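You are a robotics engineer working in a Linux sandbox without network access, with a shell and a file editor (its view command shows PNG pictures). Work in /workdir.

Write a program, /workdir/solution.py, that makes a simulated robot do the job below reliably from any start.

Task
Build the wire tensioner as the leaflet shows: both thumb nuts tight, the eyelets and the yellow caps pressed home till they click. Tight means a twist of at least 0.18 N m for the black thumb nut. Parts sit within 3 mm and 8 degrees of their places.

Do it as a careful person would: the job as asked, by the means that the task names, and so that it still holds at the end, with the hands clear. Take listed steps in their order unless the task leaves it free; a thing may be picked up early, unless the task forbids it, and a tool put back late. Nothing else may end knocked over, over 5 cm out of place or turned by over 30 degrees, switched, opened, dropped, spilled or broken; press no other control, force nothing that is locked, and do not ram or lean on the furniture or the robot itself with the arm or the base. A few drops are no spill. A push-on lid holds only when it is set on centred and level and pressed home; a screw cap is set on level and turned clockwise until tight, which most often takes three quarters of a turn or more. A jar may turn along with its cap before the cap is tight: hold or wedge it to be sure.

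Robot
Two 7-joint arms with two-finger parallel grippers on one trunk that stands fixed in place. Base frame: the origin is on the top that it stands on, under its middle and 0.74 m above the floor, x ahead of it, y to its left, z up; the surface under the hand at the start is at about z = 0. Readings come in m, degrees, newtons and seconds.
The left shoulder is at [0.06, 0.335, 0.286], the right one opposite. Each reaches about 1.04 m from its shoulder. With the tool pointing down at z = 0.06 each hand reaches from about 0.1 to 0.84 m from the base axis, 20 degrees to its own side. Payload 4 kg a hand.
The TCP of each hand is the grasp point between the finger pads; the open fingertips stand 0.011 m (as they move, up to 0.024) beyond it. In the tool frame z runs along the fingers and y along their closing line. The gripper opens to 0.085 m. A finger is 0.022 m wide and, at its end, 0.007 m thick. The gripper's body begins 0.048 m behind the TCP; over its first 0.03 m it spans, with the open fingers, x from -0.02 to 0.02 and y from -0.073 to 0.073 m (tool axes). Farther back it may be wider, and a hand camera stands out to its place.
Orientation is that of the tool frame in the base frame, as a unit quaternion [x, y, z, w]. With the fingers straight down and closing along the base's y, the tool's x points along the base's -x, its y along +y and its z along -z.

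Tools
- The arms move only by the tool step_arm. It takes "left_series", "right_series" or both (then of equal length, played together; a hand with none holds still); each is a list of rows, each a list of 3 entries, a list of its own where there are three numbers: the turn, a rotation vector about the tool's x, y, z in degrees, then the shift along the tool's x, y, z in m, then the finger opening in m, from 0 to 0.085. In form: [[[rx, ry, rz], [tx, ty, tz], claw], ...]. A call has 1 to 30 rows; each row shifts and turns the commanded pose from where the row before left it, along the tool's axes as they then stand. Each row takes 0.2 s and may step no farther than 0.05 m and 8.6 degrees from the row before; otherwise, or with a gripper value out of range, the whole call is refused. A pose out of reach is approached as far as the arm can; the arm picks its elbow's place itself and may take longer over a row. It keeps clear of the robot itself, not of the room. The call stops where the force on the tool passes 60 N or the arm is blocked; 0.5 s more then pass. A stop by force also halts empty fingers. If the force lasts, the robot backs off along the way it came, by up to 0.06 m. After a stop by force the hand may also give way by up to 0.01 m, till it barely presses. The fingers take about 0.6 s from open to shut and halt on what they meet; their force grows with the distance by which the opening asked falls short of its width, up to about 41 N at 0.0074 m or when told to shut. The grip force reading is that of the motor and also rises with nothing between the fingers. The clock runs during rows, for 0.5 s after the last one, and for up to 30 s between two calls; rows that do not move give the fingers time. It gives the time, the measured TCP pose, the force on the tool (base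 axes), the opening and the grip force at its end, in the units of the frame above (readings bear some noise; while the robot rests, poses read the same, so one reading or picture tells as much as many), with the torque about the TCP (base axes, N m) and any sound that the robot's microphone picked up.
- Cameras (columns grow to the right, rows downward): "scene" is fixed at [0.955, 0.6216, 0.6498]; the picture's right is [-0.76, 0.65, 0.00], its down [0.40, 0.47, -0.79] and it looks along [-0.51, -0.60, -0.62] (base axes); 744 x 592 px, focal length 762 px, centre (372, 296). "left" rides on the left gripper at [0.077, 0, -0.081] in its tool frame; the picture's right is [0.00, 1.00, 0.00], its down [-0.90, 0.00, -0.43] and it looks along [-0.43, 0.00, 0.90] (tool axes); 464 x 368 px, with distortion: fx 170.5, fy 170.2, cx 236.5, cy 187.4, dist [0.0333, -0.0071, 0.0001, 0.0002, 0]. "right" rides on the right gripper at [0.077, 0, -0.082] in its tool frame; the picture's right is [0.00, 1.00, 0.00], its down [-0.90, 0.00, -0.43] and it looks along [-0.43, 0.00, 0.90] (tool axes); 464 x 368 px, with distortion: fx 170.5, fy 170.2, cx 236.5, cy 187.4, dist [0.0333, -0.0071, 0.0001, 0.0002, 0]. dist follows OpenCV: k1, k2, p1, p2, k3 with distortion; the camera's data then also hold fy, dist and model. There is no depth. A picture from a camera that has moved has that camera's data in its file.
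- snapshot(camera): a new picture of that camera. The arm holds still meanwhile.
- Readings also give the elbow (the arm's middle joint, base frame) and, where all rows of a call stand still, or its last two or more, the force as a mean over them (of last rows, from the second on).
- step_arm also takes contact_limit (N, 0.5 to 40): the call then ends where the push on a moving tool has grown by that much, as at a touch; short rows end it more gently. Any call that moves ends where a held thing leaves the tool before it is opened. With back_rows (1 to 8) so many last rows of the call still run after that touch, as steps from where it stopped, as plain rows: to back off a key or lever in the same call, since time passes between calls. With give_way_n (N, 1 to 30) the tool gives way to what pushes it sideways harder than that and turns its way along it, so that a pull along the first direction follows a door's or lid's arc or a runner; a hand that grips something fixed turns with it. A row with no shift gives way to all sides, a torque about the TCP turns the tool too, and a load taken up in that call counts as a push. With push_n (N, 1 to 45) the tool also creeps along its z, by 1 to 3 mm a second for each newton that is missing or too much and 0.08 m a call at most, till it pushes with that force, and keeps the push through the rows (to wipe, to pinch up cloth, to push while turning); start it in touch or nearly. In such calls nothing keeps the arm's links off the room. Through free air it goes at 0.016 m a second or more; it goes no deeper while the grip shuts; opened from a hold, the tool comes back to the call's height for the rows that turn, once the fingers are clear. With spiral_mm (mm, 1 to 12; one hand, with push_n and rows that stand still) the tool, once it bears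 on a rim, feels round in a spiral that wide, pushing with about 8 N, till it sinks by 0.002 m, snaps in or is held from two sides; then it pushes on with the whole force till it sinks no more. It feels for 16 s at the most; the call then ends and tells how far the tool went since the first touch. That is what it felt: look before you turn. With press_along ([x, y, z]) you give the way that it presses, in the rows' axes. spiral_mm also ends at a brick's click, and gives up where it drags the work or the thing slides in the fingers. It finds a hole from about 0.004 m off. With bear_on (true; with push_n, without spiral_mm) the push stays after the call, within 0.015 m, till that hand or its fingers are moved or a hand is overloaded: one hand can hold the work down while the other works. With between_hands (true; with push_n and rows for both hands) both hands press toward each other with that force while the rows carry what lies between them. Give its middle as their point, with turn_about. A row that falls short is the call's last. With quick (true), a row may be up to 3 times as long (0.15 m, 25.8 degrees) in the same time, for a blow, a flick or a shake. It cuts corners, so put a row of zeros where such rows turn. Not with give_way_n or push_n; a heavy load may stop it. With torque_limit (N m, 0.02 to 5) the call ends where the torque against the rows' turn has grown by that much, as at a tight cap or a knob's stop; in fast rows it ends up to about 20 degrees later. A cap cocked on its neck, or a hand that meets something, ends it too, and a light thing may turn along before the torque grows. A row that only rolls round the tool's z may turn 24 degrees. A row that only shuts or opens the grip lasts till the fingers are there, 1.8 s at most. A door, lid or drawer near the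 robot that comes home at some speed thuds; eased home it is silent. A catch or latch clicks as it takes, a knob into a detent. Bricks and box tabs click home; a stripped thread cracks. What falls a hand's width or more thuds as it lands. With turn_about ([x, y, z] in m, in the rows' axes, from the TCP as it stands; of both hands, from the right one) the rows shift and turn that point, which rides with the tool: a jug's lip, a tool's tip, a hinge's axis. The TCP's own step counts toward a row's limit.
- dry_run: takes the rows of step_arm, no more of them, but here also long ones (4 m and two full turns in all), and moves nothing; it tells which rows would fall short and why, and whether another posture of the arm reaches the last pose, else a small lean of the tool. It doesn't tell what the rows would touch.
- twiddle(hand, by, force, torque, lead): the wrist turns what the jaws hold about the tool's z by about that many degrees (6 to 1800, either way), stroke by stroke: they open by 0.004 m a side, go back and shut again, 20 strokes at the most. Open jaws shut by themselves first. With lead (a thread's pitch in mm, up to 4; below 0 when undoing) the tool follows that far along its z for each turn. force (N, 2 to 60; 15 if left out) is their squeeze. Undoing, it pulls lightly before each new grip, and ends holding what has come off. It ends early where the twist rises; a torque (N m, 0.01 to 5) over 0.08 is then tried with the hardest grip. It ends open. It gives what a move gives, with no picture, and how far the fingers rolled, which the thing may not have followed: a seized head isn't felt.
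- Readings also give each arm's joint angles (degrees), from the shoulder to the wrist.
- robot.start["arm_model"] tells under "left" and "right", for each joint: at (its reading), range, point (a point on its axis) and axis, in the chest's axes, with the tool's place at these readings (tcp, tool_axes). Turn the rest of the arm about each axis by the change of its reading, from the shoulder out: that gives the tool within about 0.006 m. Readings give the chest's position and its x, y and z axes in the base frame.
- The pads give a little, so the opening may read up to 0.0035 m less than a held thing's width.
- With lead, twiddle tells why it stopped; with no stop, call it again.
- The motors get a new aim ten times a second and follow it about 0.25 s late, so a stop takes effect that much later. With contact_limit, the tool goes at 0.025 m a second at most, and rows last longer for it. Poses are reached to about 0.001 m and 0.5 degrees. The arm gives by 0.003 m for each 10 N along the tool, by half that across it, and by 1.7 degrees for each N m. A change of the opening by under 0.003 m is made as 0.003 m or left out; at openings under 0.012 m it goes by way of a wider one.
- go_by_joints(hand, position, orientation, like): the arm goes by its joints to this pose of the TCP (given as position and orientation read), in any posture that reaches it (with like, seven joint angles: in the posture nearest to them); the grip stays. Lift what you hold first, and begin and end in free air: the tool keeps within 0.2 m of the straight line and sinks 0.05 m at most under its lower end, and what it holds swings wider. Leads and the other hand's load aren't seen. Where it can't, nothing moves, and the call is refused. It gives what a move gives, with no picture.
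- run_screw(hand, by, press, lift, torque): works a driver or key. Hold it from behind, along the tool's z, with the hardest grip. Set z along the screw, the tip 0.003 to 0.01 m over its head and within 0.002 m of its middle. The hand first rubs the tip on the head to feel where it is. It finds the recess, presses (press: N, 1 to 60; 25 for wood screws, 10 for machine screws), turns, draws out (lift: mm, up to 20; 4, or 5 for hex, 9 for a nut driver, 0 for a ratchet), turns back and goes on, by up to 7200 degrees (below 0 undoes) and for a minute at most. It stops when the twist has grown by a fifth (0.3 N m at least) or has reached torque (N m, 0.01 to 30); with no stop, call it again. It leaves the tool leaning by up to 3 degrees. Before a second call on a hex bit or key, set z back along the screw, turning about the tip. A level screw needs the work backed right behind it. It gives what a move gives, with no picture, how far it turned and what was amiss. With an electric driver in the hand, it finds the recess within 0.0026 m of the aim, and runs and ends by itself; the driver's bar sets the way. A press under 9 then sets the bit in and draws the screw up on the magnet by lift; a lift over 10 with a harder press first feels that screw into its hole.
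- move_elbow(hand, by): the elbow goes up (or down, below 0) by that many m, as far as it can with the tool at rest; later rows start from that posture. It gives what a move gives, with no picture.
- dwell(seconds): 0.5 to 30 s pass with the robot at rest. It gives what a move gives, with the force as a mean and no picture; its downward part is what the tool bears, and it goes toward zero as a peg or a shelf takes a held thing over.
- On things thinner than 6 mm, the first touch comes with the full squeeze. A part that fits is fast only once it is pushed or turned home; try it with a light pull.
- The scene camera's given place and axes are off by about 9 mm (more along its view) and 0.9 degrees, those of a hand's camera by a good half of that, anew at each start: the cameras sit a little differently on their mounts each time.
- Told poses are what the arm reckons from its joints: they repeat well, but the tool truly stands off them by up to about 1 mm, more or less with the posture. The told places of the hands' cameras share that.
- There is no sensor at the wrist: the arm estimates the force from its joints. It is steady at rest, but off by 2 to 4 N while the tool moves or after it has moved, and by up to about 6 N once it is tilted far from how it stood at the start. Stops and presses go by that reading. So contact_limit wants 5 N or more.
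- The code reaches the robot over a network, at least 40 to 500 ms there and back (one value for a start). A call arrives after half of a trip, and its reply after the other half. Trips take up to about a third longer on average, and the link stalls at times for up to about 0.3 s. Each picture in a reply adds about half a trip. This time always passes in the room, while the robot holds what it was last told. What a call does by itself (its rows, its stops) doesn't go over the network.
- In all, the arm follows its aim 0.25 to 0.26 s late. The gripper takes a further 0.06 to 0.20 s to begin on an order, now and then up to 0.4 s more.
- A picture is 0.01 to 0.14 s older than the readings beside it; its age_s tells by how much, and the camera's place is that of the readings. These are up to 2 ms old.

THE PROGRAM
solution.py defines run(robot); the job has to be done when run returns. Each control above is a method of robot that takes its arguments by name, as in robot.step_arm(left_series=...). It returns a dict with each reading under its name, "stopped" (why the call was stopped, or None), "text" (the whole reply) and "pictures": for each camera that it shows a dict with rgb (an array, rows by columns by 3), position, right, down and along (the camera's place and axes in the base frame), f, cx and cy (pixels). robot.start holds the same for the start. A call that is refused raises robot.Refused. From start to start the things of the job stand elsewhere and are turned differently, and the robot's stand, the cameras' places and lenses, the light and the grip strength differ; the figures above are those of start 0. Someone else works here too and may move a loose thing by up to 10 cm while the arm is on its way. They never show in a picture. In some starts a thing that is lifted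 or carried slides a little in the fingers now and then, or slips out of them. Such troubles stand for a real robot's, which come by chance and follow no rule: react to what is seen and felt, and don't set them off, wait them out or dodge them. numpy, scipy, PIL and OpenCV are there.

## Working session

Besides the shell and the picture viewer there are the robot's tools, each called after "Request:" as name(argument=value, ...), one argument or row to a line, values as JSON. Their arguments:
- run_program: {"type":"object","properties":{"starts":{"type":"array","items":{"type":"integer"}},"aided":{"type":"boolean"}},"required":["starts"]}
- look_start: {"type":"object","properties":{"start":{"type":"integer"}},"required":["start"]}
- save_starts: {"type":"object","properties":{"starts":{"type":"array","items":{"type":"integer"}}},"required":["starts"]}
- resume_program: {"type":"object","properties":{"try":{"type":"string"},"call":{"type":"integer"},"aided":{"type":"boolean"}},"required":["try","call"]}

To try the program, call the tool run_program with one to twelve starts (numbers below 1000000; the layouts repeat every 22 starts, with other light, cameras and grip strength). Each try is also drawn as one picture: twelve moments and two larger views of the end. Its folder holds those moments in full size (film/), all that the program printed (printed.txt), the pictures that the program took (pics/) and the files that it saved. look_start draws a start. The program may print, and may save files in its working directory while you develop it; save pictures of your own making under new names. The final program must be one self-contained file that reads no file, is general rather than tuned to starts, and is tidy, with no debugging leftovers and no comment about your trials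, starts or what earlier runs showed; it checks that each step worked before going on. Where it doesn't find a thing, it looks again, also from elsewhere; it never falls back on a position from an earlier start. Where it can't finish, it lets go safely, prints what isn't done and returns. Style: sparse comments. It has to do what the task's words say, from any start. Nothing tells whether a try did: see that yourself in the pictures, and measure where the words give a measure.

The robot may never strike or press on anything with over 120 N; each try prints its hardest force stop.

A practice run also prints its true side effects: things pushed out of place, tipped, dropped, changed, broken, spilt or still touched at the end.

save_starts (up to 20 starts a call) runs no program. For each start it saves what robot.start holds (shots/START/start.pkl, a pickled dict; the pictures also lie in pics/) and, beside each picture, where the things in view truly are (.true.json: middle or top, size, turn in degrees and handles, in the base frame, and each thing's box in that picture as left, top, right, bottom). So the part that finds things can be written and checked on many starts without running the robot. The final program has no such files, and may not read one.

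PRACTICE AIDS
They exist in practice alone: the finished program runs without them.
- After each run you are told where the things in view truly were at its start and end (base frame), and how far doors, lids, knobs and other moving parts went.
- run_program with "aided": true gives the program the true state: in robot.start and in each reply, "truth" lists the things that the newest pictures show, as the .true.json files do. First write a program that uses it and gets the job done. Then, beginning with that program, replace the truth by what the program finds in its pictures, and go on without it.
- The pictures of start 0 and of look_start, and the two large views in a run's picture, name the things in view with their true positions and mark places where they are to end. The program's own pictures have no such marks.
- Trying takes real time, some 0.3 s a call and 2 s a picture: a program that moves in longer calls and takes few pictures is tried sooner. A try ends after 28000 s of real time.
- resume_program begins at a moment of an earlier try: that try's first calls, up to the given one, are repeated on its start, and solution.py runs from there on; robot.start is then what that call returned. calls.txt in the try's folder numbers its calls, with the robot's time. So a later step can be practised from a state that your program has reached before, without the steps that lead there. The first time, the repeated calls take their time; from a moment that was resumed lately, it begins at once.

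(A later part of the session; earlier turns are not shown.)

```bash
cd /workdir; cat src/e_job.py
```

```text
# ---------------------------------------------------------------- getting about

NO_HAND = np.empty((0, 4))


def approach(poses, step=None):
    """Where the hand starts straight down and where it works; on the table, first where it stops to look."""
    if step:
        return np.stack([raised(poses, max(step.entry + 10 * MM, 25 * MM)), poses])
    return np.stack([raised(poses @ frame(z=-40 * MM), 40 * MM), raised(poses, 25 * MM), poses])


class Pilot:
    """Moves one arm at a time clear of everything known, the other one parked."""

    def __init__(self, robot, bench):
        self.bench = bench
        self.arms = [Arm(robot, side) for side in ('left', 'right')]
        self.shunned = []
        self.choose_parking()

    def other(self, arm):
        return self.arms[arm is self.arms[0]]

    def is_parked(self, arm):
        return arm.is_at(arm.parking)

    def around(self, arm, radii, swings, heights, tilts=(0,)):
        """Tool poses round the arm's shoulder, the camera outward; swings count toward the arm's own side."""
        radius, swing, z, tilt = grid(radii, swings, heights, tilts)
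        x, y, _ = arm.chain.shoulder
        swing = swing * np.sign(y)
        return tool_frame(x + radius * np.cos(np.radians(swing)), y + radius * np.sin(np.radians(swing)), z, swing, tilt)

    def choose_parking(self):
        for arm in self.arms:
            poses = self.around(arm, [.33], [50, 35, 20, 10, 0, -10], [.25, .33, .41])
            centres, radii = arm.chain.spheres(arm.chain.posture(poses), hand_spheres(.085))
            room = (distance_to(self.bench.fixtures(), centres) - radii).min(1)
            liking = poses[:, 1, 3] * np.sign(arm.chain.shoulder[1]) - .3 * poses[:, 2, 3] + 50 * np.minimum(room, .02)
            arm.parking = poses[liking.argmax()]

    def room(self, arm, postures, hand, others, without=None):
        """Each posture's distance from the nearest obstacle, and from the table."""
        centres, radii = arm.chain.spheres(postures, hand)
        solids = self.bench.solids(without) + self.other(arm).chain.solids(others)
        if without:
            solids.append((without.pose, without.prisms, 0))
        return (distance_to(solids, centres) - radii).min(1), (centres[..., 2] - radii).min(1)

    def effort(self, arm, stages, opening, target=None):
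        """How awkward it is to go through each column of poses; infinite where it can't be done."""
        other = self.other(arm)
        postures = arm.chain.posture(stages.reshape(-1, 4, 4)).reshape(len(stages), -1, 7)
        effort = np.max([arm.chain.strain(q) for q in postures], axis=0)
        able = np.isfinite(effort)
        if able.any():
            room, height = np.reshape(self.room(arm, postures[:, able].reshape(-1, 7), hand_spheres(opening),
                                                other.chain.posture(other.parking[None])[0], target), (2, len(stages), -1))
            tight = (1 - np.minimum(room / (15 * MM), 1)).sum(0)
            effort[able] += np.where(np.minimum(room, height).min(0) > 0, .7 * tight, np.inf)
        for side, pose in self.shunned:
            if side == arm.side:
                effort += 3 * ((gap(pose, stages) < .03) & (abs(stages - pose).max((2, 3)) < .3)).any(0)
        return effort

    def grip_efforts(self, arm, poses, choices, step=None, target=None):
        """The effort of each grip (rows) on a part at each pose (columns)."""
        efforts = np.empty((len(choices), len(poses)))
        for opening in {grip.opening for grip in choices}:
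            alike = [i for i, grip in enumerate(choices) if grip.opening == opening]
            tools = np.concatenate([poses @ choices[i].pose for i in alike])
            efforts[alike] = self.effort(arm, approach(tools, step), opening, target).reshape(len(alike), -1)
        return efforts

    def look_down(self, arm, pose):
        """Goes above the pose, turned as little as lets the camera see the plate steeply."""
        heading, tilt, rise = grid(yaw_of(pose) + np.arange(-180, 180, 30), [0, 15, 30, 40], [.055, .11])
        poses = tool_frame(*pose[:2, 3], pose[2, 3] + rise, heading, tilt)
        effort = self.effort(arm, poses[None], arm.opening) + norm(turn(pose, poses), axis=1) / 20 + 20 * rise
        self.travel(arm, poses[effort.argmin()])

    def routes(self, arm, goal):
        """Ways through the joints' space: straight, over the top, then by way of other places."""
        chain = arm.chain
        start, end = chain.settle(arm.joints[None], arm.pose)[0], chain.posture(goal[None])[0]
        yield [start, end]
        for height in (.05, .12, .2):
            yield [start, chain.settle(start[None], raised(arm.pose, height), 8)[0],
                   chain.posture(raised(goal, height)[None])[0], end]
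        vias = chain.posture(self.around(arm, [.32, .45], np.arange(-75, 46, 15), [.2, .34]))
        vias = np.vstack([vias, np.c_[vias[:, :6], np.full(len(vias), (start[6] + end[6]) / 2)]])
        for via in vias[np.argsort(norm(vias - start, axis=1) + norm(vias - end, axis=1))[:40]]:
            yield [start, via, end]

    def clear_route(self, arm, goal, onward):
        others, refusals = self.other(arm).joints, 0
        for route in self.routes(arm, goal):
            poses = arm.path(route) if np.isfinite(route).all() else None
            trail = arm.chain.follow(arm.joints, poses + onward) if poses else None
            if trail is None or onward and self.room(arm, trail[len(poses):], NO_HAND, others)[0].min() < -10 * MM:
                continue
            trail = np.vstack([arm.joints, trail[:len(poses)]])
            dense = np.linspace(trail[:-1], trail[1:], 5, axis=1).reshape(-1, 7)
            room = np.min(self.room(arm, dense, arm.hand(), others), axis=0)
            if room.min() > min(15 * MM, room[0], max(room[-1], 0)) - 3 * MM:
                if arm.allows(poses + onward):
                    return poses
                refusals += 1
                if refusals == 4:
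                    break
        return None

    def travel(self, arm, goal, then=None):
        """Takes the hand through free air to the goal, such that it can `then` go straight on."""
        if not self.is_parked(self.other(arm)):
            self.park(self.other(arm))
        self.fly(arm, goal, [] if then is None else line(goal, then))

    def fly(self, arm, goal, onward):
        try:
            poses = self.clear_route(arm, goal, onward)
            if poses is None:
                arm.unwind()
                arm.lift_elbow()
                poses = self.clear_route(arm, goal, onward)
            if poses is None:
                raise Retry(f'no clear way for the {arm.side} arm')
            arm.play(poses)
            arm.aim = arm.pose
            if arm.stopped or gap(arm.pose, goal) > .02:
                raise Retry(f'the {arm.side} arm was held up: {arm.stopped}')
            if not arm.is_at(goal):
                arm.move(goal)
            arm.lift_elbow()
        except Retry:
            self.shunned.append((arm.side, goal))
            raise

    def park(self, arm):
        self.rise(arm)
        self.fly(arm, arm.parking, [])

    def rise(self, arm):
        """Straight up, till the hand is above everything on the table."""
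        hand = arm.hand()
        short = .07 - (carry(arm.pose, hand[:, :3])[:, 2] - hand[:, 3]).min()
        if short > 5 * MM:
            arm.move(raised(arm.pose, short))


# ---------------------------------------------------------------- the job

# A squeezed pad and a nut only settle on the post's tip, by at least this much more than beside their hole.
SHALLOW = {'pad': .7 * MM, 'nut': 1.3 * MM}


@dataclass
class Pick:
    arm: Arm
    thing: Thing
    grip: Grip
    turn: np.ndarray
    direct: bool
    effort: float

    @property
    def pose(self):
        return self.thing.pose @ self.turn @ self.grip.pose


class Builder:
    def __init__(self, robot):
        self.robot, self.bench = robot, Bench()
        self.pilot = Pilot(robot, self.bench)
        self.arms = self.pilot.arms
        self.plate_moved = False
        self.lost_at = None
        self.shown, self.clicked, self.slides = [], [], []

    # ---- looking

    def look(self, arm):
        view = arm.view()
        self.plate_moved |= self.bench.plate is not None and plate_has_left(view, self.bench.plate)
        self.shown = self.bench.note(view, arm.held_in(view))
        return view

    def scene(self):
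        return View(self.robot.snapshot(camera='scene')['pictures']['scene'])

    def survey(self, found, focus):
        """Looks from place after place, each showing the most of what is unseen near the focus."""
        bench, views, options = self.bench, [], []
        for arm in self.arms:
            poses = self.pilot.around(arm, [.3, .42, .54, .66], np.arange(-100, 61, 20), [.16, .26], [-15, 0, 25])
            for pose in poses[self.pilot.effort(arm, poses[None], .085) < 2.5]:
                eye = pose @ arm.camera
                pixels = arm.first_view.project(bench.cells, eye)
                near = norm(bench.cells - eye[:3, 3], axis=1) < min(.5, 1.7 * eye[2, 3])
                options.append((arm, pose, near & arm.first_view.shows(pixels, 15) & (pixels[:, 1] < 210)))
        likely = np.exp(-norm(bench.cells - focus, axis=1) ** 2 / .2) * (distance_to(bench.fixtures(), bench.cells) > 0)
        for _ in range(16):
            if found(views) or not options:
                break
            gains = [(bench.unseen * likely)[cells].sum() / (1 + gap(arm.pose, pose) + self.pilot.is_parked(arm))
                     for arm, pose, cells in options]
            arm, pose, _ = options.pop(int(np.argmax(gains)))
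            with suppress(Retry):
                self.pilot.travel(arm, pose)
                views.append(self.look(arm))
        return views

    def views_of_plate(self, arm, place):
        """Pictures from all round the wrist's range."""
        heading, tilt, away = grid(np.arange(0, 360, 15), [0, 20], [.25, .32])
        poses = tool_frame(*place[:3, 3], heading, tilt) @ frame(.18 * away - .077, 0, .081 - away)
        effort = self.pilot.effort(arm, poses[None], .085) + 5 * away
        rolls = np.degrees(arm.chain.posture(poses)[:, 6])
        views = []
        for i, roll in enumerate(np.array([115, 40, -40, -115]) * (1 if arm.joints[6] > 0 else -1)):
            choice = np.where(np.isfinite(effort), effort + abs(rolls - roll) / 15 + abs(tilt - 20 * (i % 2)) / 20, np.inf)
            if np.isfinite(choice.min()):
                effort[choice.argmin()] = np.inf
                with suppress(Retry):
                    self.pilot.travel(arm, poses[choice.argmin()])
                    views.append(arm.view())
        return views

    def locate_plate(self, arm, rough, calibrate=False):
        """Finds the plate exactly, and on it how the hand's camera sits."""
        self.bench.plate = rough
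        views = self.views_of_plate(arm, rough)
        rough = find_plate(views) if views else None
        if rough is None:
            raise Retry('the plate is not to be seen')
        tries = [fit(views, PLATE_OUTLINE, rough @ frame(yaw=yaw), (12, 8, 5, 3, 2, 1.5, 1.5), calibrate=calibrate)
                 for yaw in (0, 180)]
        plate, support, *mount = max(tries, key=lambda result: result[1])
        if support < .4:
            raise Retry('the plate is not to be made out')
        self.bench.plate, self.plate_moved = plate, False
        arm.mount = mount[0] if mount else arm.mount
        for view in views:
            view.remount(arm.mount)
            self.bench.note(view, arm.held_in(view))
        return views

    def follow_plate(self, arm):
        """A picture for work on the plate, which is measured anew in it."""
        view, bench = self.look(arm), self.bench
        plate, support = fit([view], PLATE_OUTLINE, frame(*bench.plate[:2, 3], 0, yaw_of(bench.plate)),
                             (12, 6, 3, 1.5), (0, 1, 2, 5))
        if self.plate_moved or support < .25:
            self.plate_moved = True
            raise Retry('the plate is not where it was')
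        bench.plate = plate
        if any(step.kind == 'lever' for step in bench.fitted):
            lever, support = fit([view], KINDS['lever'].outline, plate @ LEVER_SEAT, (3, 2, 1.5))
            bench.lever = inv(plate) @ lever if support > .3 else bench.lever
        return view

    def find_plate_again(self, arm):
        rough = find_plate([self.scene(), arm.view()])
        self.locate_plate(arm, self.bench.plate if rough is None else rough)

    def get_bearings(self):
        bench = self.bench
        views = [self.scene()] + [arm.first_view for arm in self.arms]
        bench.leaflet = find_leaflet(views)
        self.pilot.choose_parking()
        for arm in self.arms:
            arm.unwind()
            arm.lift_elbow()
        views += self.survey(lambda more: find_plate(views + more) is not None, (.4, 0, 0))
        bench.plate = find_plate(views)
        if bench.plate is None:
            raise Retry('the plate is not to be seen')
        for arm in self.arms:
            views += self.locate_plate(arm, bench.plate, calibrate=True)
            arm.first_view.remount(arm.mount)
        leaflet = find_leaflet(views)
        bench.leaflet = bench.leaflet if leaflet is None else leaflet
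        self.survey(lambda _: all(len(bench.of_kind(kind)) >= bench.wanted(kind) for kind in KINDS), bench.plate[:3, 3])
        bench.footholds += [thing.pose[:2, 3] for thing in bench.things if thing.kind] + [bench.plate[:2, 3]]

    # ---- taking and putting down

    def seat_efforts(self, arm, step, choices):
        seats = self.bench.seat(step) @ KINDS[step.kind].turns
        return self.pilot.grip_efforts(arm, seats, choices, step)

    def choose_pick(self, step):
        """The easiest way to take a part to its seat, or else to a place from which that is easy."""
        bench, kind = self.bench, KINDS[step.kind]
        if not bench.of_kind(step.kind):
            bench.unseen[:] = 1
            self.survey(lambda _: bench.of_kind(step.kind), (bench.plate if self.lost_at is None else self.lost_at)[:3, 3])
        onward = {arm: self.seat_efforts(arm, step, kind.fitting).min(1) + [grip.penalty for grip in kind.fitting]
                  for arm in self.arms}
        detour = 2.5 + min(efforts.min() for efforts in onward.values())
        picks = []
        for thing, arm, direct in product(bench.of_kind(step.kind), self.arms, (True, False)):
            choices = kind.fitting if direct else kind.moving
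            if direct and not bench.lies_free(thing):
                continue
            efforts = self.pilot.grip_efforts(arm, thing.pose @ kind.turns, choices, target=thing)
            efforts += (onward[arm] if direct else np.array([detour + grip.penalty for grip in choices]))[:, None]
            i, j = np.unravel_index(efforts.argmin(), efforts.shape)
            effort = efforts[i, j] + .4 * self.pilot.is_parked(arm) + thing.doubt
            picks.append(Pick(arm, thing, choices[i], kind.turns[j], direct, effort))
        best = min(picks, key=lambda pick: pick.effort, default=None)
        if best is None or np.isinf(best.effort):
            bench.things = [thing for thing in bench.things if thing.kind != step.kind]
            raise Retry(f'found no {step.kind} that can be taken and fitted')
        return best

    def take(self, pick):
        arm, thing, grip, bench = pick.arm, pick.thing, pick.grip, self.bench
        name, kind, planned = thing.kind, KINDS[thing.kind], pick.pose
        arm.claw = grip.opening
        self.pilot.travel(arm, approach(planned)[0])
        view = self.look(arm)
        if thing not in bench.things or thing.kind != name:
            self.lost_at = thing.pose
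            raise Retry(f'the {name} is not where it was')
        thing.pose, support = fit([view], kind.outline, thing.pose, (1.5, 1.5) if thing in self.shown else (6, 3, 1.5),
                                  (0, 1) if kind.is_round else (0, 1, 5))
        if thing not in self.shown and support < .55:
            thing.kind = None
            raise Retry(f'that is no {name}')
        stops = approach(pick.pose)
        if (norm(turn(planned, pick.pose)) > 15 or pick.direct and not bench.lies_free(thing)
                or np.isinf(self.pilot.effort(arm, stops[:, None], grip.opening, thing)[0])):
            raise Retry(f'the {name} needs another grip')
        self.pilot.travel(arm, *stops[1:])
        for _ in range(2):
            if not arm.is_at(stops[2]):
                arm.feel(stops[2])
        if not arm.is_at(stops[2]):
            self.pilot.shunned.append((arm.side, stops[2]))
            raise Retry(f'something is in the way of the fingers at the {name}')
        arm.set_claw(0)
        excess = (arm.opening - grip.width) / MM
        soft = -24 < excess < -3.5
        if name in LOOKALIKE and (soft or abs(excess) < 3.5):
            thing.kind, thing.felt = 'pad' if soft else 'disc', True
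        elif not -3.5 < excess < 2:
            thing.doubt += 1
            self.pilot.shunned.append((arm.side, stops[2]))
            arm.set_claw(grip.opening)
            raise Retry(f'the fingers missed the {name}')
        if thing.kind != name:
            arm.set_claw(grip.opening)
            bench.sort_lookalikes()
            raise Retry(f'that is a {thing.kind}')
        in_hand = inv(grip.pose)
        in_hand[[0, 2], 3] = (inv(arm.pose) @ thing.pose @ pick.turn)[[0, 2], 3]
        bench.things.remove(thing)
        arm.load = Load(name, grip, in_hand, arm.opening)
        if pick.direct:
            arm.load.pixels = arm.view().margin(kind, arm.pose @ in_hand)
        self.pilot.rise(arm)

    def set_aside(self, arm, step):
        """Puts the held part on a free place from which it is easy to fit."""
        bench, pilot, load, kind = self.bench, self.pilot, arm.load, KINDS[arm.load.kind]
        onward = {hand: self.seat_efforts(hand, step, kind.fitting).min(1) for hand in self.arms}
        spots = bench.free_spots((kind.length / 2 + 45) * MM)
        reach = np.array([norm(spots - hand.chain.shoulder * (1, 1, 0), axis=1) for hand in self.arms])
        spots = spots[np.argsort((abs(reach - .5) ** 2).sum(0) * 10 + .3 * norm(spots - arm.pose[:3, 3], axis=1))]
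        best_effort, best = np.inf, None
        for i, spot in enumerate(spots[::len(spots) // 40 + 1]):
            poses = frame(*spot, np.arange(0, 360, 15))
            down = pilot.grip_efforts(arm, poses, [load.grip])[0]
            again = np.min([(pilot.grip_efforts(hand, poses, kind.fitting) + onward[hand][:, None]).min(0)
                            + .4 * (hand is not arm) for hand in self.arms], axis=0)
            efforts = down + np.minimum(again.min() if kind.is_round else again, 12)
            if efforts.min() < best_effort:
                best_effort, best = efforts.min(), poses[efforts.argmin()]
            if best_effort < min(effort.min() for effort in onward.values()) + 2 + .15 * i:
                break
        if best is None:
            raise Retry(f'no free place for the {load.kind}')
        stops = approach(best @ inv(load.pose))
        pilot.travel(arm, stops[0])
        self.look(arm)
        if distance_to(bench.solids(), carry(best, kind.outline[:, :3])).min() < 10 * MM:
            raise Retry('the free place is taken')
        pilot.travel(arm, *stops[1:])
        for _ in range(2):
            if arm.pose[2, 3] > stops[2, 2, 3] + 3 * MM:
                arm.feel(raised(stops[2], -MM))
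        arm.let_go()
        bench.things.append(Thing(load.kind, kind.colour, best, kind.prisms, .3, 1., 1., felt=True))
        arm.move(stops[1])
        pilot.travel(arm, stops[0])
        self.look(arm)

    # ---- fitting

    def thread_on(self, arm, step, seated):
        """Lowers the held part onto its post or into its slot, dabbing round for the hole where it stands on top."""
        entry, rest = raised(seated, step.entry), raised(seated, step.rest)
        arm.move(raised(entry, 4 * MM), within=.4 * MM)
        if step.kind in SHALLOW:
            beside = arm.dab(entry @ frame(y=5 * MM))
            return arm.search(raised(entry, -beside), SHALLOW[step.kind], 30)
        for _ in range(6):
            arm.feel(raised(arm.aim, rest[2, 3] - arm.aim[2, 3] - 2 * MM))
            if arm.pose[2, 3] - rest[2, 3] < min(5 * MM, (step.entry - step.rest) / 2):
                return True
            if not arm.search(arm.aim, 1.3 * MM, 30 if arm.pose[2, 3] > entry[2, 3] - 4 * MM else 8):
                break
        return False

    def insert(self, arm, step):
        """Sets the held part in its place, and presses it home if it is one that clicks."""
        bench, kind = self.bench, KINDS[step.kind]
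        efforts = self.seat_efforts(arm, step, [arm.load.grip])[0]
        if np.isinf(efforts.min()):
            raise Retry('the seat is out of reach with this grip')
        hold = kind.turns[efforts.argmin()] @ inv(arm.load.pose)
        self.pilot.look_down(arm, approach(bench.seat(step) @ hold, step)[0])
        uncovered = self.follow_plate(arm).ground & arm.load.pixels
        if uncovered.sum() > 25 and self.slides.count(step) < 3:
            self.slides.append(step)
            raise Retry(f'the {step.kind} has slid in the fingers')
        above, seated = approach(bench.seat(step) @ hold, step)
        self.pilot.travel(arm, above, seated)
        arm.clicked = False
        if not self.thread_on(arm, step, seated):
            raise Retry(f'the {step.name} does not go on')
        if step.kind in CLICKING:
            arm.press(26, seated[2, 3] - 2 * MM)
        arm.let_go()
        bench.fitted.append(step)
        self.clicked += [step] * arm.clicked
        arm.move(above)
        self.pilot.look_down(arm, above)

    def height_on_seat(self, step, view):
        """How far above its seat the part shows, or None."""
        kind, seat = KINDS[step.kind], self.bench.seat(step)
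        outline = kind.outline
        if step.kind == 'eyelet':
            seat, outline = seat @ frame(pitch=-90), rim(block(6.5, 0, 12, 22, 20, 20), ON_GROUND, 24)
        tries = [fit([view], outline, raised(seat, height), (2, 1.5), (2,), any_tone=True) for height in {0, step.rest}]
        pose, support = max(tries, key=lambda result: result[1])
        height = pose[2, 3] - seat[2, 3]
        return height if support > .4 and -4 * MM < height < step.rest + 4 * MM else None

    def go_over(self, step, choices, whole_turn=False):
        """Brings an empty hand over a fitted part; returns it, its pose for work there and the part's height."""
        upright = KINDS[step.kind].turns if step.kind != 'eyelet' else frame(pitch=-90) @ frame(6.5 * MM, yaw=np.arange(0, 360, 15))
        options = []
        for arm in self.arms:
            efforts = self.pilot.grip_efforts(arm, self.bench.seat(step) @ upright, choices, step)
            extra = np.array([grip.penalty for grip in choices]) + .4 * self.pilot.is_parked(arm)
            efforts += (extra + whole_turn * 4 * np.isinf(efforts).mean(1))[:, None]
            i, j = np.unravel_index(efforts.argmin(), efforts.shape)
            options.append((efforts[i, j], arm, upright[j], choices[i]))
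        effort, arm, about, grip = min(options, key=lambda option: option[0])
        if np.isinf(effort):
            raise Retry(f'the {step.name} is out of reach')
        arm.claw = grip.opening
        self.pilot.look_down(arm, approach(self.bench.seat(step) @ about @ grip.pose, step)[0])
        height = self.height_on_seat(step, self.follow_plate(arm))
        above, seated = approach(self.bench.seat(step) @ about @ grip.pose, step)
        self.pilot.travel(arm, above, seated)
        return arm, seated, height

    def tighten(self, step):
        arm, seated, height = self.go_over(step, KINDS['nut'].fitting, whole_turn=True)
        arm.move(raised(seated, np.clip(step.rest if height is None else height, 0, step.rest) + MM), within=.5 * MM)
        tight = 0
        for _ in range(7):
            arm.call('twiddle', hand=arm.side, by=90 if tight else 800, lead=1, torque=.3)
            tight = tight + 1 if 'torque' in (arm.stopped or '') else 0
            if tight == 2 or arm.pose[2, 3] < seated[2, 3] - MM:
                break
        arm.set_claw(KINDS['nut'].fitting[0].opening)
        arm.move(raised(arm.pose, .07))
        height = self.height_on_seat(step, self.follow_plate(arm))
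        if tight < 2 or height is not None and height > 3.5 * MM:
            raise Retry(f'the {step.name} is not tight')

    def push_home(self, step):
        """Presses a part that has not clicked with the shut fingertips."""
        top = 20 if step.kind == 'eyelet' else 14
        arm, seated, _ = self.go_over(step, grips(1, (0, -15, 15), floor=top + 1))
        arm.set_claw(0)
        arm.clicked = False
        arm.feel(raised(seated, -2 * MM))
        arm.press(52, seated[2, 3] - 5 * MM)
        self.clicked += [step] * arm.clicked
        arm.move(raised(arm.pose, .06))

    def confirm(self, arm, step):
        """Looks whether the part sits on its seat, in doubt also from elsewhere."""
        if self.height_on_seat(step, self.follow_plate(arm)) is not None:
            return
        for view in self.views_of_plate(arm, self.bench.seat(step)):
            if self.height_on_seat(step, view) is not None:
                return
        self.bench.fitted.remove(step)
        self.lost_at = self.bench.seat(step)
        raise Retry(f'the {step.name} has not stayed on')

    def tidy_hands(self, step):
        """After a mishap: up, and rid of whatever is held."""
        for arm in self.arms:
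            if arm.has_lost_load():
                arm.load, self.lost_at = None, arm.pose
            self.pilot.rise(arm)
            if self.plate_moved and not self.pilot.is_parked(arm):
                self.find_plate_again(arm)
            if arm.load:
                self.set_aside(arm, step)

    def put_on(self, step):
        for _ in range(3):
            pick = self.choose_pick(step)
            self.take(pick)
            if pick.direct:
                self.insert(pick.arm, step)
                return self.confirm(pick.arm, step)
            self.set_aside(pick.arm, step)
        raise Retry(f'found no grip with which to fit the {step.name}')

    def attempt(self, step):
        self.tidy_hands(step)
        if step not in self.bench.fitted:
            self.put_on(step)
        if step.kind == 'nut':
            self.tighten(step)
        elif step.kind in CLICKING:
            for _ in range(2):
                if step not in self.clicked:
                    self.push_home(step)
            if step not in self.clicked:
                print(f'no click was heard from the {step.name}')

    def finish(self):
        for arm in self.arms:
            if arm.load:
                with suppress(Retry):
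                    self.tidy_hands(STEPS[len(self.bench.fitted)])
            if arm.load:
                with suppress(Retry):
                    arm.feel(raised(arm.pose, -arm.pose[2, 3]))
                arm.let_go()
        for arm in self.arms:
            with suppress(Retry):
                if not self.pilot.is_parked(arm):
                    self.pilot.park(arm)


def persist(action, tries):
    for _ in range(tries):
        try:
            action()
            return True
        except Retry as trouble:
            print(trouble)
    return False


def run(robot):
    builder = Builder(robot)
    left = list(STEPS)
    if persist(builder.get_bearings, 3):
        while left and persist(lambda: builder.attempt(left[0]), 16):
            left.pop(0)
    builder.finish()
    print('not done: ' + ', '.join(step.name for step in left) if left else 'the tensioner is built')
```

```bash
cd /workdir; cat devlog.py; cat summ.py; cat eye.py; cat vw.py; cat ed.py; cat fk.sh
```

```text
# ---- development log
import sys, time, functools, os, pickle, traceback
_log = open('log.txt','w',buffering=1)
_state = {'t': 0, 'n': 0, 't0': time.time(), 'views': [], 'truth': None}
_print = print
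def L(*a): _print(f"[{_state['n']} {_state['t']:.0f}s]", *a, file=_log)
def print(*a): L('!!', *a); _log is sys.stdout or _print(f"[{_state['t']:.0f}]", *a)
def P(T): return f"({T[0,3]*1e3:.1f},{T[1,3]*1e3:.1f},{T[2,3]*1e3:.1f} y{yaw_of(T):.1f})"
def TP(T): return f"({T[0,3]*1e3:.0f},{T[1,3]*1e3:.0f},{T[2,3]*1e3:.0f} h{yaw_of(T):.0f} t{np.degrees(np.arcsin(T[2,0])):.0f})"
def wrap(cls, name, before=None, after=None):
    f = getattr(cls, name)
    @functools.wraps(f)
    def g(*a, **k):
        if before: before(*a, **k)
        r = f(*a, **k)
        if after: after(r, *a, **k)
        return r
    setattr(cls, name, g)
def _call(r, arm, control, **k):
    _state['t'] = r['time']; _state['n'] += 1
    if r.get('truth'): _state['truth'] = r['truth']
    extra = [x[:150] for x in r['text'].split('\n') if x and not (control == 'move_elbow' and 'reach' in x) and not x.startswith(('left_', 'right_', 'time', 'chest', 'left joints', 'right joints'))]
    _press.append((arm.pose[2, 3], arm.push))
    extra = [x for x in extra if 'changed by as much' not in x]
    if extra or control != 'step_arm' or abs(arm.push) > 40:
        L('   ', control, {a: b for a, b in k.items() if a in ('contact_limit', 'push_n', 'by')}, P(arm.pose), 'F', r[arm.side + '_ft_force'], 'op', arm.opening, 'q', np.degrees(arm.joints).round().astype(int).tolist() if control != 'step_arm' or any('reach' in e for e in extra) else '', [e.replace('the force on the tool changed by as much as was asked', 'TOUCH').split('; the comm')[0] for e in extra])
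wrap(Arm, 'call', after=_call)
wrap(Arm, 'allows', after=lambda r, arm, poses: r or L('    dry run refused', TP(poses[-1]), arm.robot.dry_run(**{arm.side + '_series': arm.rows(poses[::-(len(poses) // 31 + 1)][::-1])})['text'][:260]))
wrap(Pilot, 'fly', after=lambda r, s, arm, *a: L('  flew', arm.side, TP(arm.pose), np.degrees(arm.joints).round().astype(int).tolist()))
wrap(Builder, 'attempt', before=lambda s, step: L('STEP', step.name, 'real', round(time.time() - _state['t0'])))
wrap(Builder, 'choose_pick', after=lambda p, s, step: L('  pick', p.arm.side, p.thing.kind, P(p.thing.pose), TP(p.pose), 'direct' if p.direct else 'aside', f'e{p.effort:.1f} s{p.thing.support:.2f} w{p.thing.whiteness:.2f}'))
wrap(Builder, 'take', after=lambda r, s, p: L('  took', P(p.thing.pose), f's{p.thing.support:.2f} op {p.arm.opening*1e3:.1f}', 'in hand', ((p.arm.load.pose - inv(p.grip.pose))[:3, 3] * 1e3).round(1)))
_dabs = []
wrap(Arm, 'dab', after=lambda r, arm, place: _dabs.append(f"{(arm.pose - _state['seated'])[0,3]*1e3:.1f},{(arm.pose - _state['seated'])[1,3]*1e3:.1f}:{r*1e3:.1f}/{arm.push:.0f}"))
wrap(Arm, 'search', after=lambda r, arm, *a: (L('    search', r, ' '.join(_dabs)), _dabs.clear()))
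wrap(Builder, 'thread_on', before=lambda s, arm, step, seated: _state.update(seated=seated), after=lambda r, s, arm, step, seated: L('    threaded', r, ((arm.pose - seated)[:3, 3] * 1e3).round(1), 'rest', step.rest * 1e3, 'entry', round(step.entry * 1e3, 1)))
wrap(Arm, 'feel', after=lambda r, arm, goal: L('    feel', 'touch' if arm.stopped else 'free', ((arm.pose - goal)[:3, 3] * 1e3).round(1), 'F', arm.push))
_press = []
wrap(Arm, 'press', before=lambda arm, *a: _press.clear(), after=lambda r, arm, force, floor: L('    press', force, arm.clicked, ' '.join(f'{(z - floor) * 1e3:.1f}/{f:.0f}' for z, f in _press)))
wrap(Builder, 'height_on_seat', after=lambda r, s, step, v: L('    height', r and round(r * 1e3, 1)))
wrap(Builder, 'follow_plate', after=lambda r, s, arm: L('    plate', P(s.bench.plate), _true_plate(), 'uncovered', (r.ground & arm.load.pixels).sum() if arm.load else '', 'lever', P(inv(LEVER_SEAT) @ s.bench.lever) if s.bench.lever is not LEVER_SEAT else ''))
wrap(Builder, 'locate_plate', after=lambda r, s, arm, *a, **k: L('  located', len(r), P(s.bench.plate), (arm.mount[:3] * 1e3).round(1), np.degrees(arm.mount[3:]).round(2)))
wrap(Builder, 'get_bearings', after=lambda r, s: L('BEARINGS', s.bench.leaflet is not None and P(s.bench.leaflet), '; '.join(f'{t.kind or t.colour} {t.pose[0,3]*1e3:.0f},{t.pose[1,3]*1e3:.0f}' for t in s.bench.things)))
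wrap(Builder, 'set_aside', after=lambda r, s, arm, step: L('  aside', TP(arm.pose)))
wrap(Arm, 'let_go', before=lambda arm: L('    let go, part at', P(arm.pose @ arm.load.pose)))

def _true_plate(): return [(t['centre'][:2], t['yaw']) for t in _state['truth'] or () if 'plate' in t['name']]
def _view(arm):
    r = arm.robot.snapshot(camera=arm.side); _state['n'] += 1; _state['truth'] = r.get('truth')
    if _log is not sys.stdout:
        p = dict(r['pictures'][arm.side]); p['rgb'] = cv2.imencode('.png', p['rgb'])[1]
        with open('views.pkl', 'ab') as f: pickle.dump(dict(n=_state['n'], side=arm.side, picture=p, mount=arm.mount, pose=arm.pose, load=arm.load and (arm.load.kind, arm.load.pose), truth=r.get('truth'), where=[s.name for s in traceback.extract_stack()[-12:] if s.name != 'g']), f)
    return View(r['pictures'][arm.side], arm.mount)
Arm.view = _view
wrap(Builder, 'scene', after=lambda r, s: _state.update(n=_state['n'] + 1))
import sys,re,glob
for d in sys.argv[1:]:
    L=open(d+'/log.txt').read().splitlines(); print('==',d.split('/')[-1],[re.sub(r'.*located ','',l) for l in L if 'located' in l][:3]); out=[]; step=''; n=0
    for l in L:
        if 'STEP' in l: step=re.sub(r'.*STEP (.*) real.*',r'\1',l); step=''.join(w[:3] for w in step.replace('the ','').replace('thumb ','').replace('steel ','').split()[:3] if w not in('in','on','over'))
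        if 'search' in l: n+=len(l.split('search ')[1].split())-1
        if 'flew' in l: side=l.split('flew ')[1][0]
        if 'threaded' in l: v=re.findall(r'-?[\d.]+',l.split('threaded')[1]); out.append(f"{step}/{side}{'' if 'True' in l else '!'} {v[0]},{v[1]},{float(v[2])-float(v[3]):.1f}"+(f" n{n}" if n else '')); n=0
        if 'height' in l: out[-1]+=' h'+l.split('height ')[1]
        if 'press ' in l: v=l.split('press ')[1].split(); out[-1]+=f" P{v[0]}{v[1][0]}"+str(max(int(x.split('/')[1]) for x in v[2:]))
    print(' | '.join(out[:22]))
import sys,re,numpy as np
for d in sys.argv[1:]:
    L=open(d+'/log.txt').read().splitlines(); k=0
    for l in L:
        if 'STEP' in l: eye='eyelet' in l; st=l.split('in the ')[-1][:3]; ev=[]
        if 'STEP' not in l and 'eye' not in dir(): continue
        if not eye: continue
        if 'took' in l: pt=t; ih=l.split('in hand')[1]; ev=[]
        if 'flew' in l: side=l.split('flew ')[1][0]; h,t=map(float,re.search(r' h(-?\d+) t(-?\d+)',l).groups()); q=l.split(') ')[1]
        R=lambda x,y:(x*np.cos(np.radians(h))+y*np.sin(np.radians(h)),-x*np.sin(np.radians(h))+y*np.cos(np.radians(h))) 
        if 'plate (' in l: unc=l.split('uncovered')[1].split('lever')[0]
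        if 'feel' in l: v=[float(x) for x in re.findall(r'-?[\d.]+',l.split('feel')[1])]; ev.append('f%.1f'%(v[2]+2))
        if 'search' in l:
            D=re.findall(r'(-?[\d.]+),(-?[\d.]+):(-?[\d.]+)/',l); x,y,z=map(float,D[-1]); ev.append(f"s{len(D)}{l.split('search ')[1][0]}"+'(%.1f,%.1f)'%R(x,y))
        if 'threaded' in l:
            v=[float(x) for x in re.findall(r'-?[\d.]+',l.split('threaded')[1])]; k+=1
            if k<5: print(d[-7:],st,side,'pick t',pt,ih,'seat h',h,'t',t,'unc',unc,'off %.1f,%.1f z%.1f'%(*R(*v[:2]),v[2]),' '.join(ev))
import pickle,cv2,numpy as np,vt
from mont import mont
def load(run):
    out=[]
    with open(f'runs/{run}/views.pkl','rb') as f:
        while True:
            try: out.append(pickle.load(f))
            except EOFError: break
    return out
def rgb(d): return cv2.imdecode(d["picture"]["rgb"],1)
def bgr(d): return np.ascontiguousarray(rgb(d)[...,::-1])
def view(d,mount=None): return vt.View(dict(d['picture'],rgb=rgb(d)),d['mount'] if mount is None else mount)
def byn(run): return {d['n']:d for d in load(run)}
def lab(im,t):
    im=im.copy(); cv2.putText(im,str(t),(3,14),0,.5,(255,0,255),1); return im
G,V,A,B,J=[f'/workdir/src/{n}.py' for n in ('a_geometry','b_vision','c_arm','d_bench','e_job')]
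def sub(path, old, new, count=1):
    s=open(path).read()
    assert s.count(old)==count, (s.count(old), path, old)
    open(path,'w').write(s.replace(old,new))
def cut(path, first, nxt, new):
    s=open(path).read(); a=s.index(first); b=s.index(nxt,a+1)
    open(path,'w').write(s[:a]+new+s[b:])
#!/bin/bash
# usage: fk.sh starts...
cd /workdir; a=(); b=(); i=0; for n in "$@"; do if ((i++%2)); then b+=($n); else a+=($n); fi; done
python fake.py "${a[@]}" > f0.txt 2>&1 & python fake.py "${b[@]}" > f1.txt 2>&1; wait
cat f0.txt f1.txt | grep -v "^==\|is built" | cut -c1-150 | uniq -c | awk '{$1=($1>1?"x"$1:"")}1' | awk '{printf "%s;", $0; if ($1=="RESULT") print ""}'
```

```bash
cd /workdir; python summ.py runs/023_start0 runs/023_start2 runs/023_start3 runs/023_start5 2>&1 | cut -c1-220
```

```text
== 023_start0 ['4 (466.6,102.0,0.0 y-8.6) [-3.4 -1.4 -2. ] [-0.34  0.3  -0.88]', '4 (466.4,102.0,0.0 y-9.3) [1.8 0.4 4.9] [ 0.24 -0.15  0.34]']
eyeIN/l -1.9,1.3,1.3 n23 P26T19 h2.5 | eyeOUT/r! -1.4,-2.4,1.1 n38 | eyeOUT/r -3.2,0.5,0.9 n18 P26T23 hNone hNone hNone hNone h-0.5 | lowdis/r 0.6,0.5,-0.0 h-0.6 | lowpad/r 0.2,0.3,35.1 n2 h-0.3 | upppad/r 0.3,0.8,24.9 n
== 023_start2 ['4 (550.2,-55.9,0.0 y-0.9) [ 2.8  4.2 -5.8] [-0.11 -0.11  0.99]', '4 (550.4,-54.9,0.0 y-0.2) [ 1.4 -4.5  3.8] [-0.33 -0.04 -0.  ]']
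eyeIN/r 2.8,-0.4,1.1 n14 P26F32 h-3.0 hNone P52T53 | eyeOUT/r -2.1,-1.,1.7 n26 P26T13 h6.2 | lowdis/l -0.1,0.1,4.0 h-3.3 | lowpad/l 0.3,-0.1,30.2 n2 h-0.4 | upppad/l 0.6,-0.5,25.9 n2 h-1.7 | uppdis/r 0.2,-0.1,-0.5 h0.4 |
== 023_start3 ['4 (296.5,0.6,0.0 y-90.8) [ 1.4  4.1 -3. ] [ 0.02 -0.18  0.42]', '4 (294.5,-0.1,0.0 y-89.8) [ 0.9  2.4 -6.1] [-0.23  0.46 -0.27]']
eyeIN/r 0.9,2.4,1.4 n4 P26T17 h0.5 | eyeOUT/r 0.4,0.,1.1 P26T18 h-0.4 | lowdis/r -0.2,-0.4,-0.4 h0.1 | lowpad/r 0.3,0.,34.8 n2 h-0.5 | upppad/r 0.4,-0.,24.7 n2 h-0.9 | uppdis/r 0.6,0.1,-0.4 h0.3 | tenwhe/r 0.1,0.1,0.3 h-
== 023_start5 ['4 (295.3,-99.0,0.0 y-90.1) [ 4.1 -0.2 -0.6] [-0.03  0.17  0.26]', '4 (294.9,-100.6,0.0 y-89.3) [-0.4 -0.8  2.7] [ 0.16  0.9  -1.02]']
eyeIN/r -0.2,0.6,2.0 P26T13 h-0.1 | eyeOUT/r! 4.3,2.,4.3 n30 | eyeOUT/r 0.8,-2.5,1.1 n11 P26T19 h-3.2 | lowdis/l -0.1,-0.8,-0.3 h0.3 | lowpad/r 0.1,-0.2,34.9 n2 h0.2 | upppad/r 0.2,-0.3,25.1 n2 h-0.2 | uppdis/r 0.3,-0.1,
```

```bash
cd /workdir; python eye.py runs/023_start* 2>&1 | cut -c1-260; cat runs/023_start7/printed.txt | tail -30 | cut -c1-200
```

```text
_start0 IN  l pick t 50.0  [ 0.1  0.  -0.3] seat h -9.0 t -40.0 unc  0  off -2.1,1.0 z5.3 f7.1 s23T(-2.2,1.0) f5.3
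_start0 OUT r pick t -35.0  [-0.6  0.   0.8] seat h -10.0 t 55.0 unc  0  off -1.0,-2.6 z5.1 f8.5 s8T(-0.7,-1.7) f6.6 s30F(-1.0,-2.6)
_start0 OUT r pick t -40.0  [-0.2  0.   0.8] seat h -9.0 t 50.0 unc  0  off -3.2,-0.0 z4.9 f6.5 s18T(-3.3,-0.0) f4.9
start10 IN  r pick t 50.0  [-0.4  0.   0.7] seat h 0.0 t -40.0 unc  0  off -0.1,0.7 z6.0 f6.0
start10 OUT l pick t 55.0  [-0.7  0.   0.3] seat h 180.0 t -35.0 unc  0  off -3.0,-0.4 z5.7 f8.0 s30T(-3.1,-0.7) f5.7
start12 IN  r pick t -40.0  [0.  0.  0.8] seat h -7.0 t 50.0 unc  0  off 0.1,-1.0 z4.4 f8.5 s3T(0.0,-1.0) f6.7 s30F(0.1,-1.0)
start12 IN  r pick t -40.0  [-0.5  0.  -0.2] seat h -7.0 t 50.0 unc  0  off -1.0,-1.6 z5.2 f7.7 s13T(-1.2,-1.8) f5.2
start12 OUT r pick t 55.0  [0.3 0.  0.9] seat h -7.0 t -35.0 unc  0  off -0.5,-0.7 z5.1 f7.9 s1T(-0.5,-0.6) f5.1
start16 IN  r pick t 50.0  [ 0.4  0.  -0.2] seat h 170.0 t -40.0 unc  0  off 3.0,-0.1 z5.3 f7.7 s18T(2.8,0.1) f5.3
_start2 IN  r pick t 50.0  [1.  0.  0.1] seat h -0.0 t -40.0 unc  0  off 2.8,-0.4 z5.1 f6.5 s14T(2.8,-0.4) f5.1
_start2 OUT r pick t -40.0  [ 0.6  0.  -0. ] seat h -1.0 t 50.0 unc  0  off -2.1,-1.0 z5.7 f8.1 s26T(-2.2,-0.9) f5.7
_start3 IN  r pick t 58.0  [-0.6  0.   0.6] seat h 90.0 t -32.0 unc  0  off 2.4,-0.9 z5.4 f7.3 s4T(2.2,-1.0) f5.4
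_start3 OUT r pick t 55.0  [ 0.3  0.  -0.5] seat h 90.0 t -35.0 unc  0  off 0.0,-0.4 z5.1 f5.1
_start5 IN  r pick t 45.0  [0.  0.  0.4] seat h 90.0 t -45.0 unc  0  off 0.6,0.2 z6.0 f6.0
_start5 OUT r pick t 45.0  [-0.7  0.   0.1] seat h -89.0 t -45.0 unc  0  off -1.9,4.3 z8.3 f6.9 s30F(-1.9,4.3)
_start5 OUT r pick t 45.0  [-0.4  0.   1.1] seat h -89.0 t -45.0 unc  0  off 2.5,0.8 z5.1 f6.9 s11T(2.5,0.7) f5.1
_start7 IN  l pick t 50.0  [-0.2  0.   0.5] seat h -45.0 t -40.0 unc  0  off 0.4,-1.3 z5.9 f7.4 s5T(0.3,-1.3) f5.9
_start7 OUT l pick t 58.0  [0.3 0.  1.2] seat h -46.0 t -32.0 unc  0  off 1.3,-0.1 z5.1 f9.1 s3T(1.2,-0.3) f7.2 s30F(1.3,-0.1)
_start7 OUT l pick t 58.0  [-0.   0.   0.1] seat h -45.0 t -32.0 unc  0  off 2.4,-0.4 z5.5 f10.4 s1T(1.7,-0.3) f8.2 s30F(2.4,-0.4)
_start7 OUT l pick t 58.0  [-0.   0.   0.5] seat h -45.0 t -32.0 unc  0  off 2.5,4.6 z8.8 f8.1 s30F(2.5,4.6)
[108] the eyelet needs another grip
[116] the fingers missed the eyelet
[127] the eyelet is not where it was
[236] the eyelet in the OUT slot does not go on
[326] the eyelet in the OUT slot does not go on
[412] the eyelet in the OUT slot does not go on
[506] the eyelet in the OUT slot does not go on
[597] the eyelet in the OUT slot does not go on
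[686] the eyelet in the OUT slot does not go on
[783] the eyelet in the OUT slot does not go on
[876] the eyelet in the OUT slot does not go on
[972] the eyelet in the OUT slot does not go on
[1064] the eyelet in the OUT slot does not go on
[1153] the eyelet in the OUT slot does not go on
[1244] the eyelet in the OUT slot does not go on
[1366] the eyelet in the OUT slot does not go on
[1394] not done: eyelet in the OUT slot, lower steel disc, lower pad, upper pad, upper steel disc, tension wheel, thumb nut over the discs, thumb nut over the wheel, dancer arm, pulley on the plate, p
```

```bash
cd /workdir; grep -n "STEP eyelet" runs/023_start7/log.txt | head; awk '/STEP eyelet in the IN/,/STEP eyelet in the OUT/' runs/023_start7/log.txt | cut -c1-420 | head -60
```

```text
19:[27 54s] STEP eyelet in the IN slot real 43
41:[62 104s] STEP eyelet in the OUT slot real 97
45:[64 108s] STEP eyelet in the OUT slot real 100
51:[70 116s] STEP eyelet in the OUT slot real 107
56:[74 127s] STEP eyelet in the OUT slot real 115
86:[141 236s] STEP eyelet in the OUT slot real 266
109:[199 326s] STEP eyelet in the OUT slot real 378
130:[252 412s] STEP eyelet in the OUT slot real 502
153:[312 506s] STEP eyelet in the OUT slot real 640
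174:[370 597s] STEP eyelet in the OUT slot real 742
[27 54s] STEP eyelet in the IN slot real 43
[27 54s]   pick left eyelet (499.2,-63.6,0.0 y16.2) (484,-68,25 h16 t50) direct e3.0 s0.80 w0.81
[28 58s]   flew right (389,-335,331 h-0 t0) [17, 2, 18, 100, -1, 78, 2]
[31 66s]     move_elbow {'by': 0.2} (455.1,-75.7,91.7 y16.5) F [0.5, 0.2, 0.2] op 0.0349 q [77, 51, 11, 96, 61, 50, -134] []
[31 66s]   flew left (455,-76,92 h16 t50) [77, 51, 11, 96, 61, 50, -134]
[33 68s]   flew left (490,-66,50 h17 t50) [74, 56, 13, 94, 63, 45, -137]
[34 70s]     feel free [-0.3  0.5  0.3] F 2.0
[37 73s]   took (505.0,-60.3,0.0 y17.2) s0.76 op 22.0 in hand [-0.2  0.   0.5]
[39 79s]     move_elbow {'by': 0.2} (342.8,273.1,118.4 y-46.7) F [-0.2, -1.8, -0.9] op 0.022 q [-12, 18, -28, 130, 15, 34, 20] []
[39 79s]   flew left (343,273,118 h-47 t0) [-12, 18, -28, 130, 15, 34, 20]
[40 79s]     plate (444.9,215.7,-0.1 y-45.8) [([0.445, 0.216], -45.0)] uncovered 0 lever 
[41 81s]   flew left (342,272,64 h-45 t-40) [15, 49, -16, 102, 23, 72, 0]
[45 85s]     feel touch [ 0.1 -0.3  5.4] F -0.9
[51 94s]     search True 0.1,-0.6:0.5/6 -0.0,-0.4:0.4/6 0.2,-1.2:1.1/6 1.1,0.9:-0.8/12 -0.7,-1.1:1.3/5
[52 95s]     feel free [ 0.1 -0.1  3.9] F 8.6
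[52 95s]     threaded True [-0.6 -1.2  5.9] rest 4.0 entry 9.0
[57 100s]     step_arm {} (341.0,270.9,38.4 y-45.6) F [-1.8, -0.8, 15.9] op 0.022 q  ['heard: snap']
[58 100s]     press 26 True 6.6/11 5.9/13 5.8/16 3.1/15 1.4/16 1.5/1
[58 100s]     let go, part at (322.8,289.8,22.5 y70.1)
[61 104s]   flew left (341,272,119 h-46 t-0) [-10, 18, -26, 130, 15, 35, 18]
[62 104s]     plate (444.5,215.9,-0.4 y-45.8) [([0.445, 0.216], -45.0)] uncovered  lever 
[62 104s]     height -1.0
[62 104s] STEP eyelet in the OUT slot real 97
```

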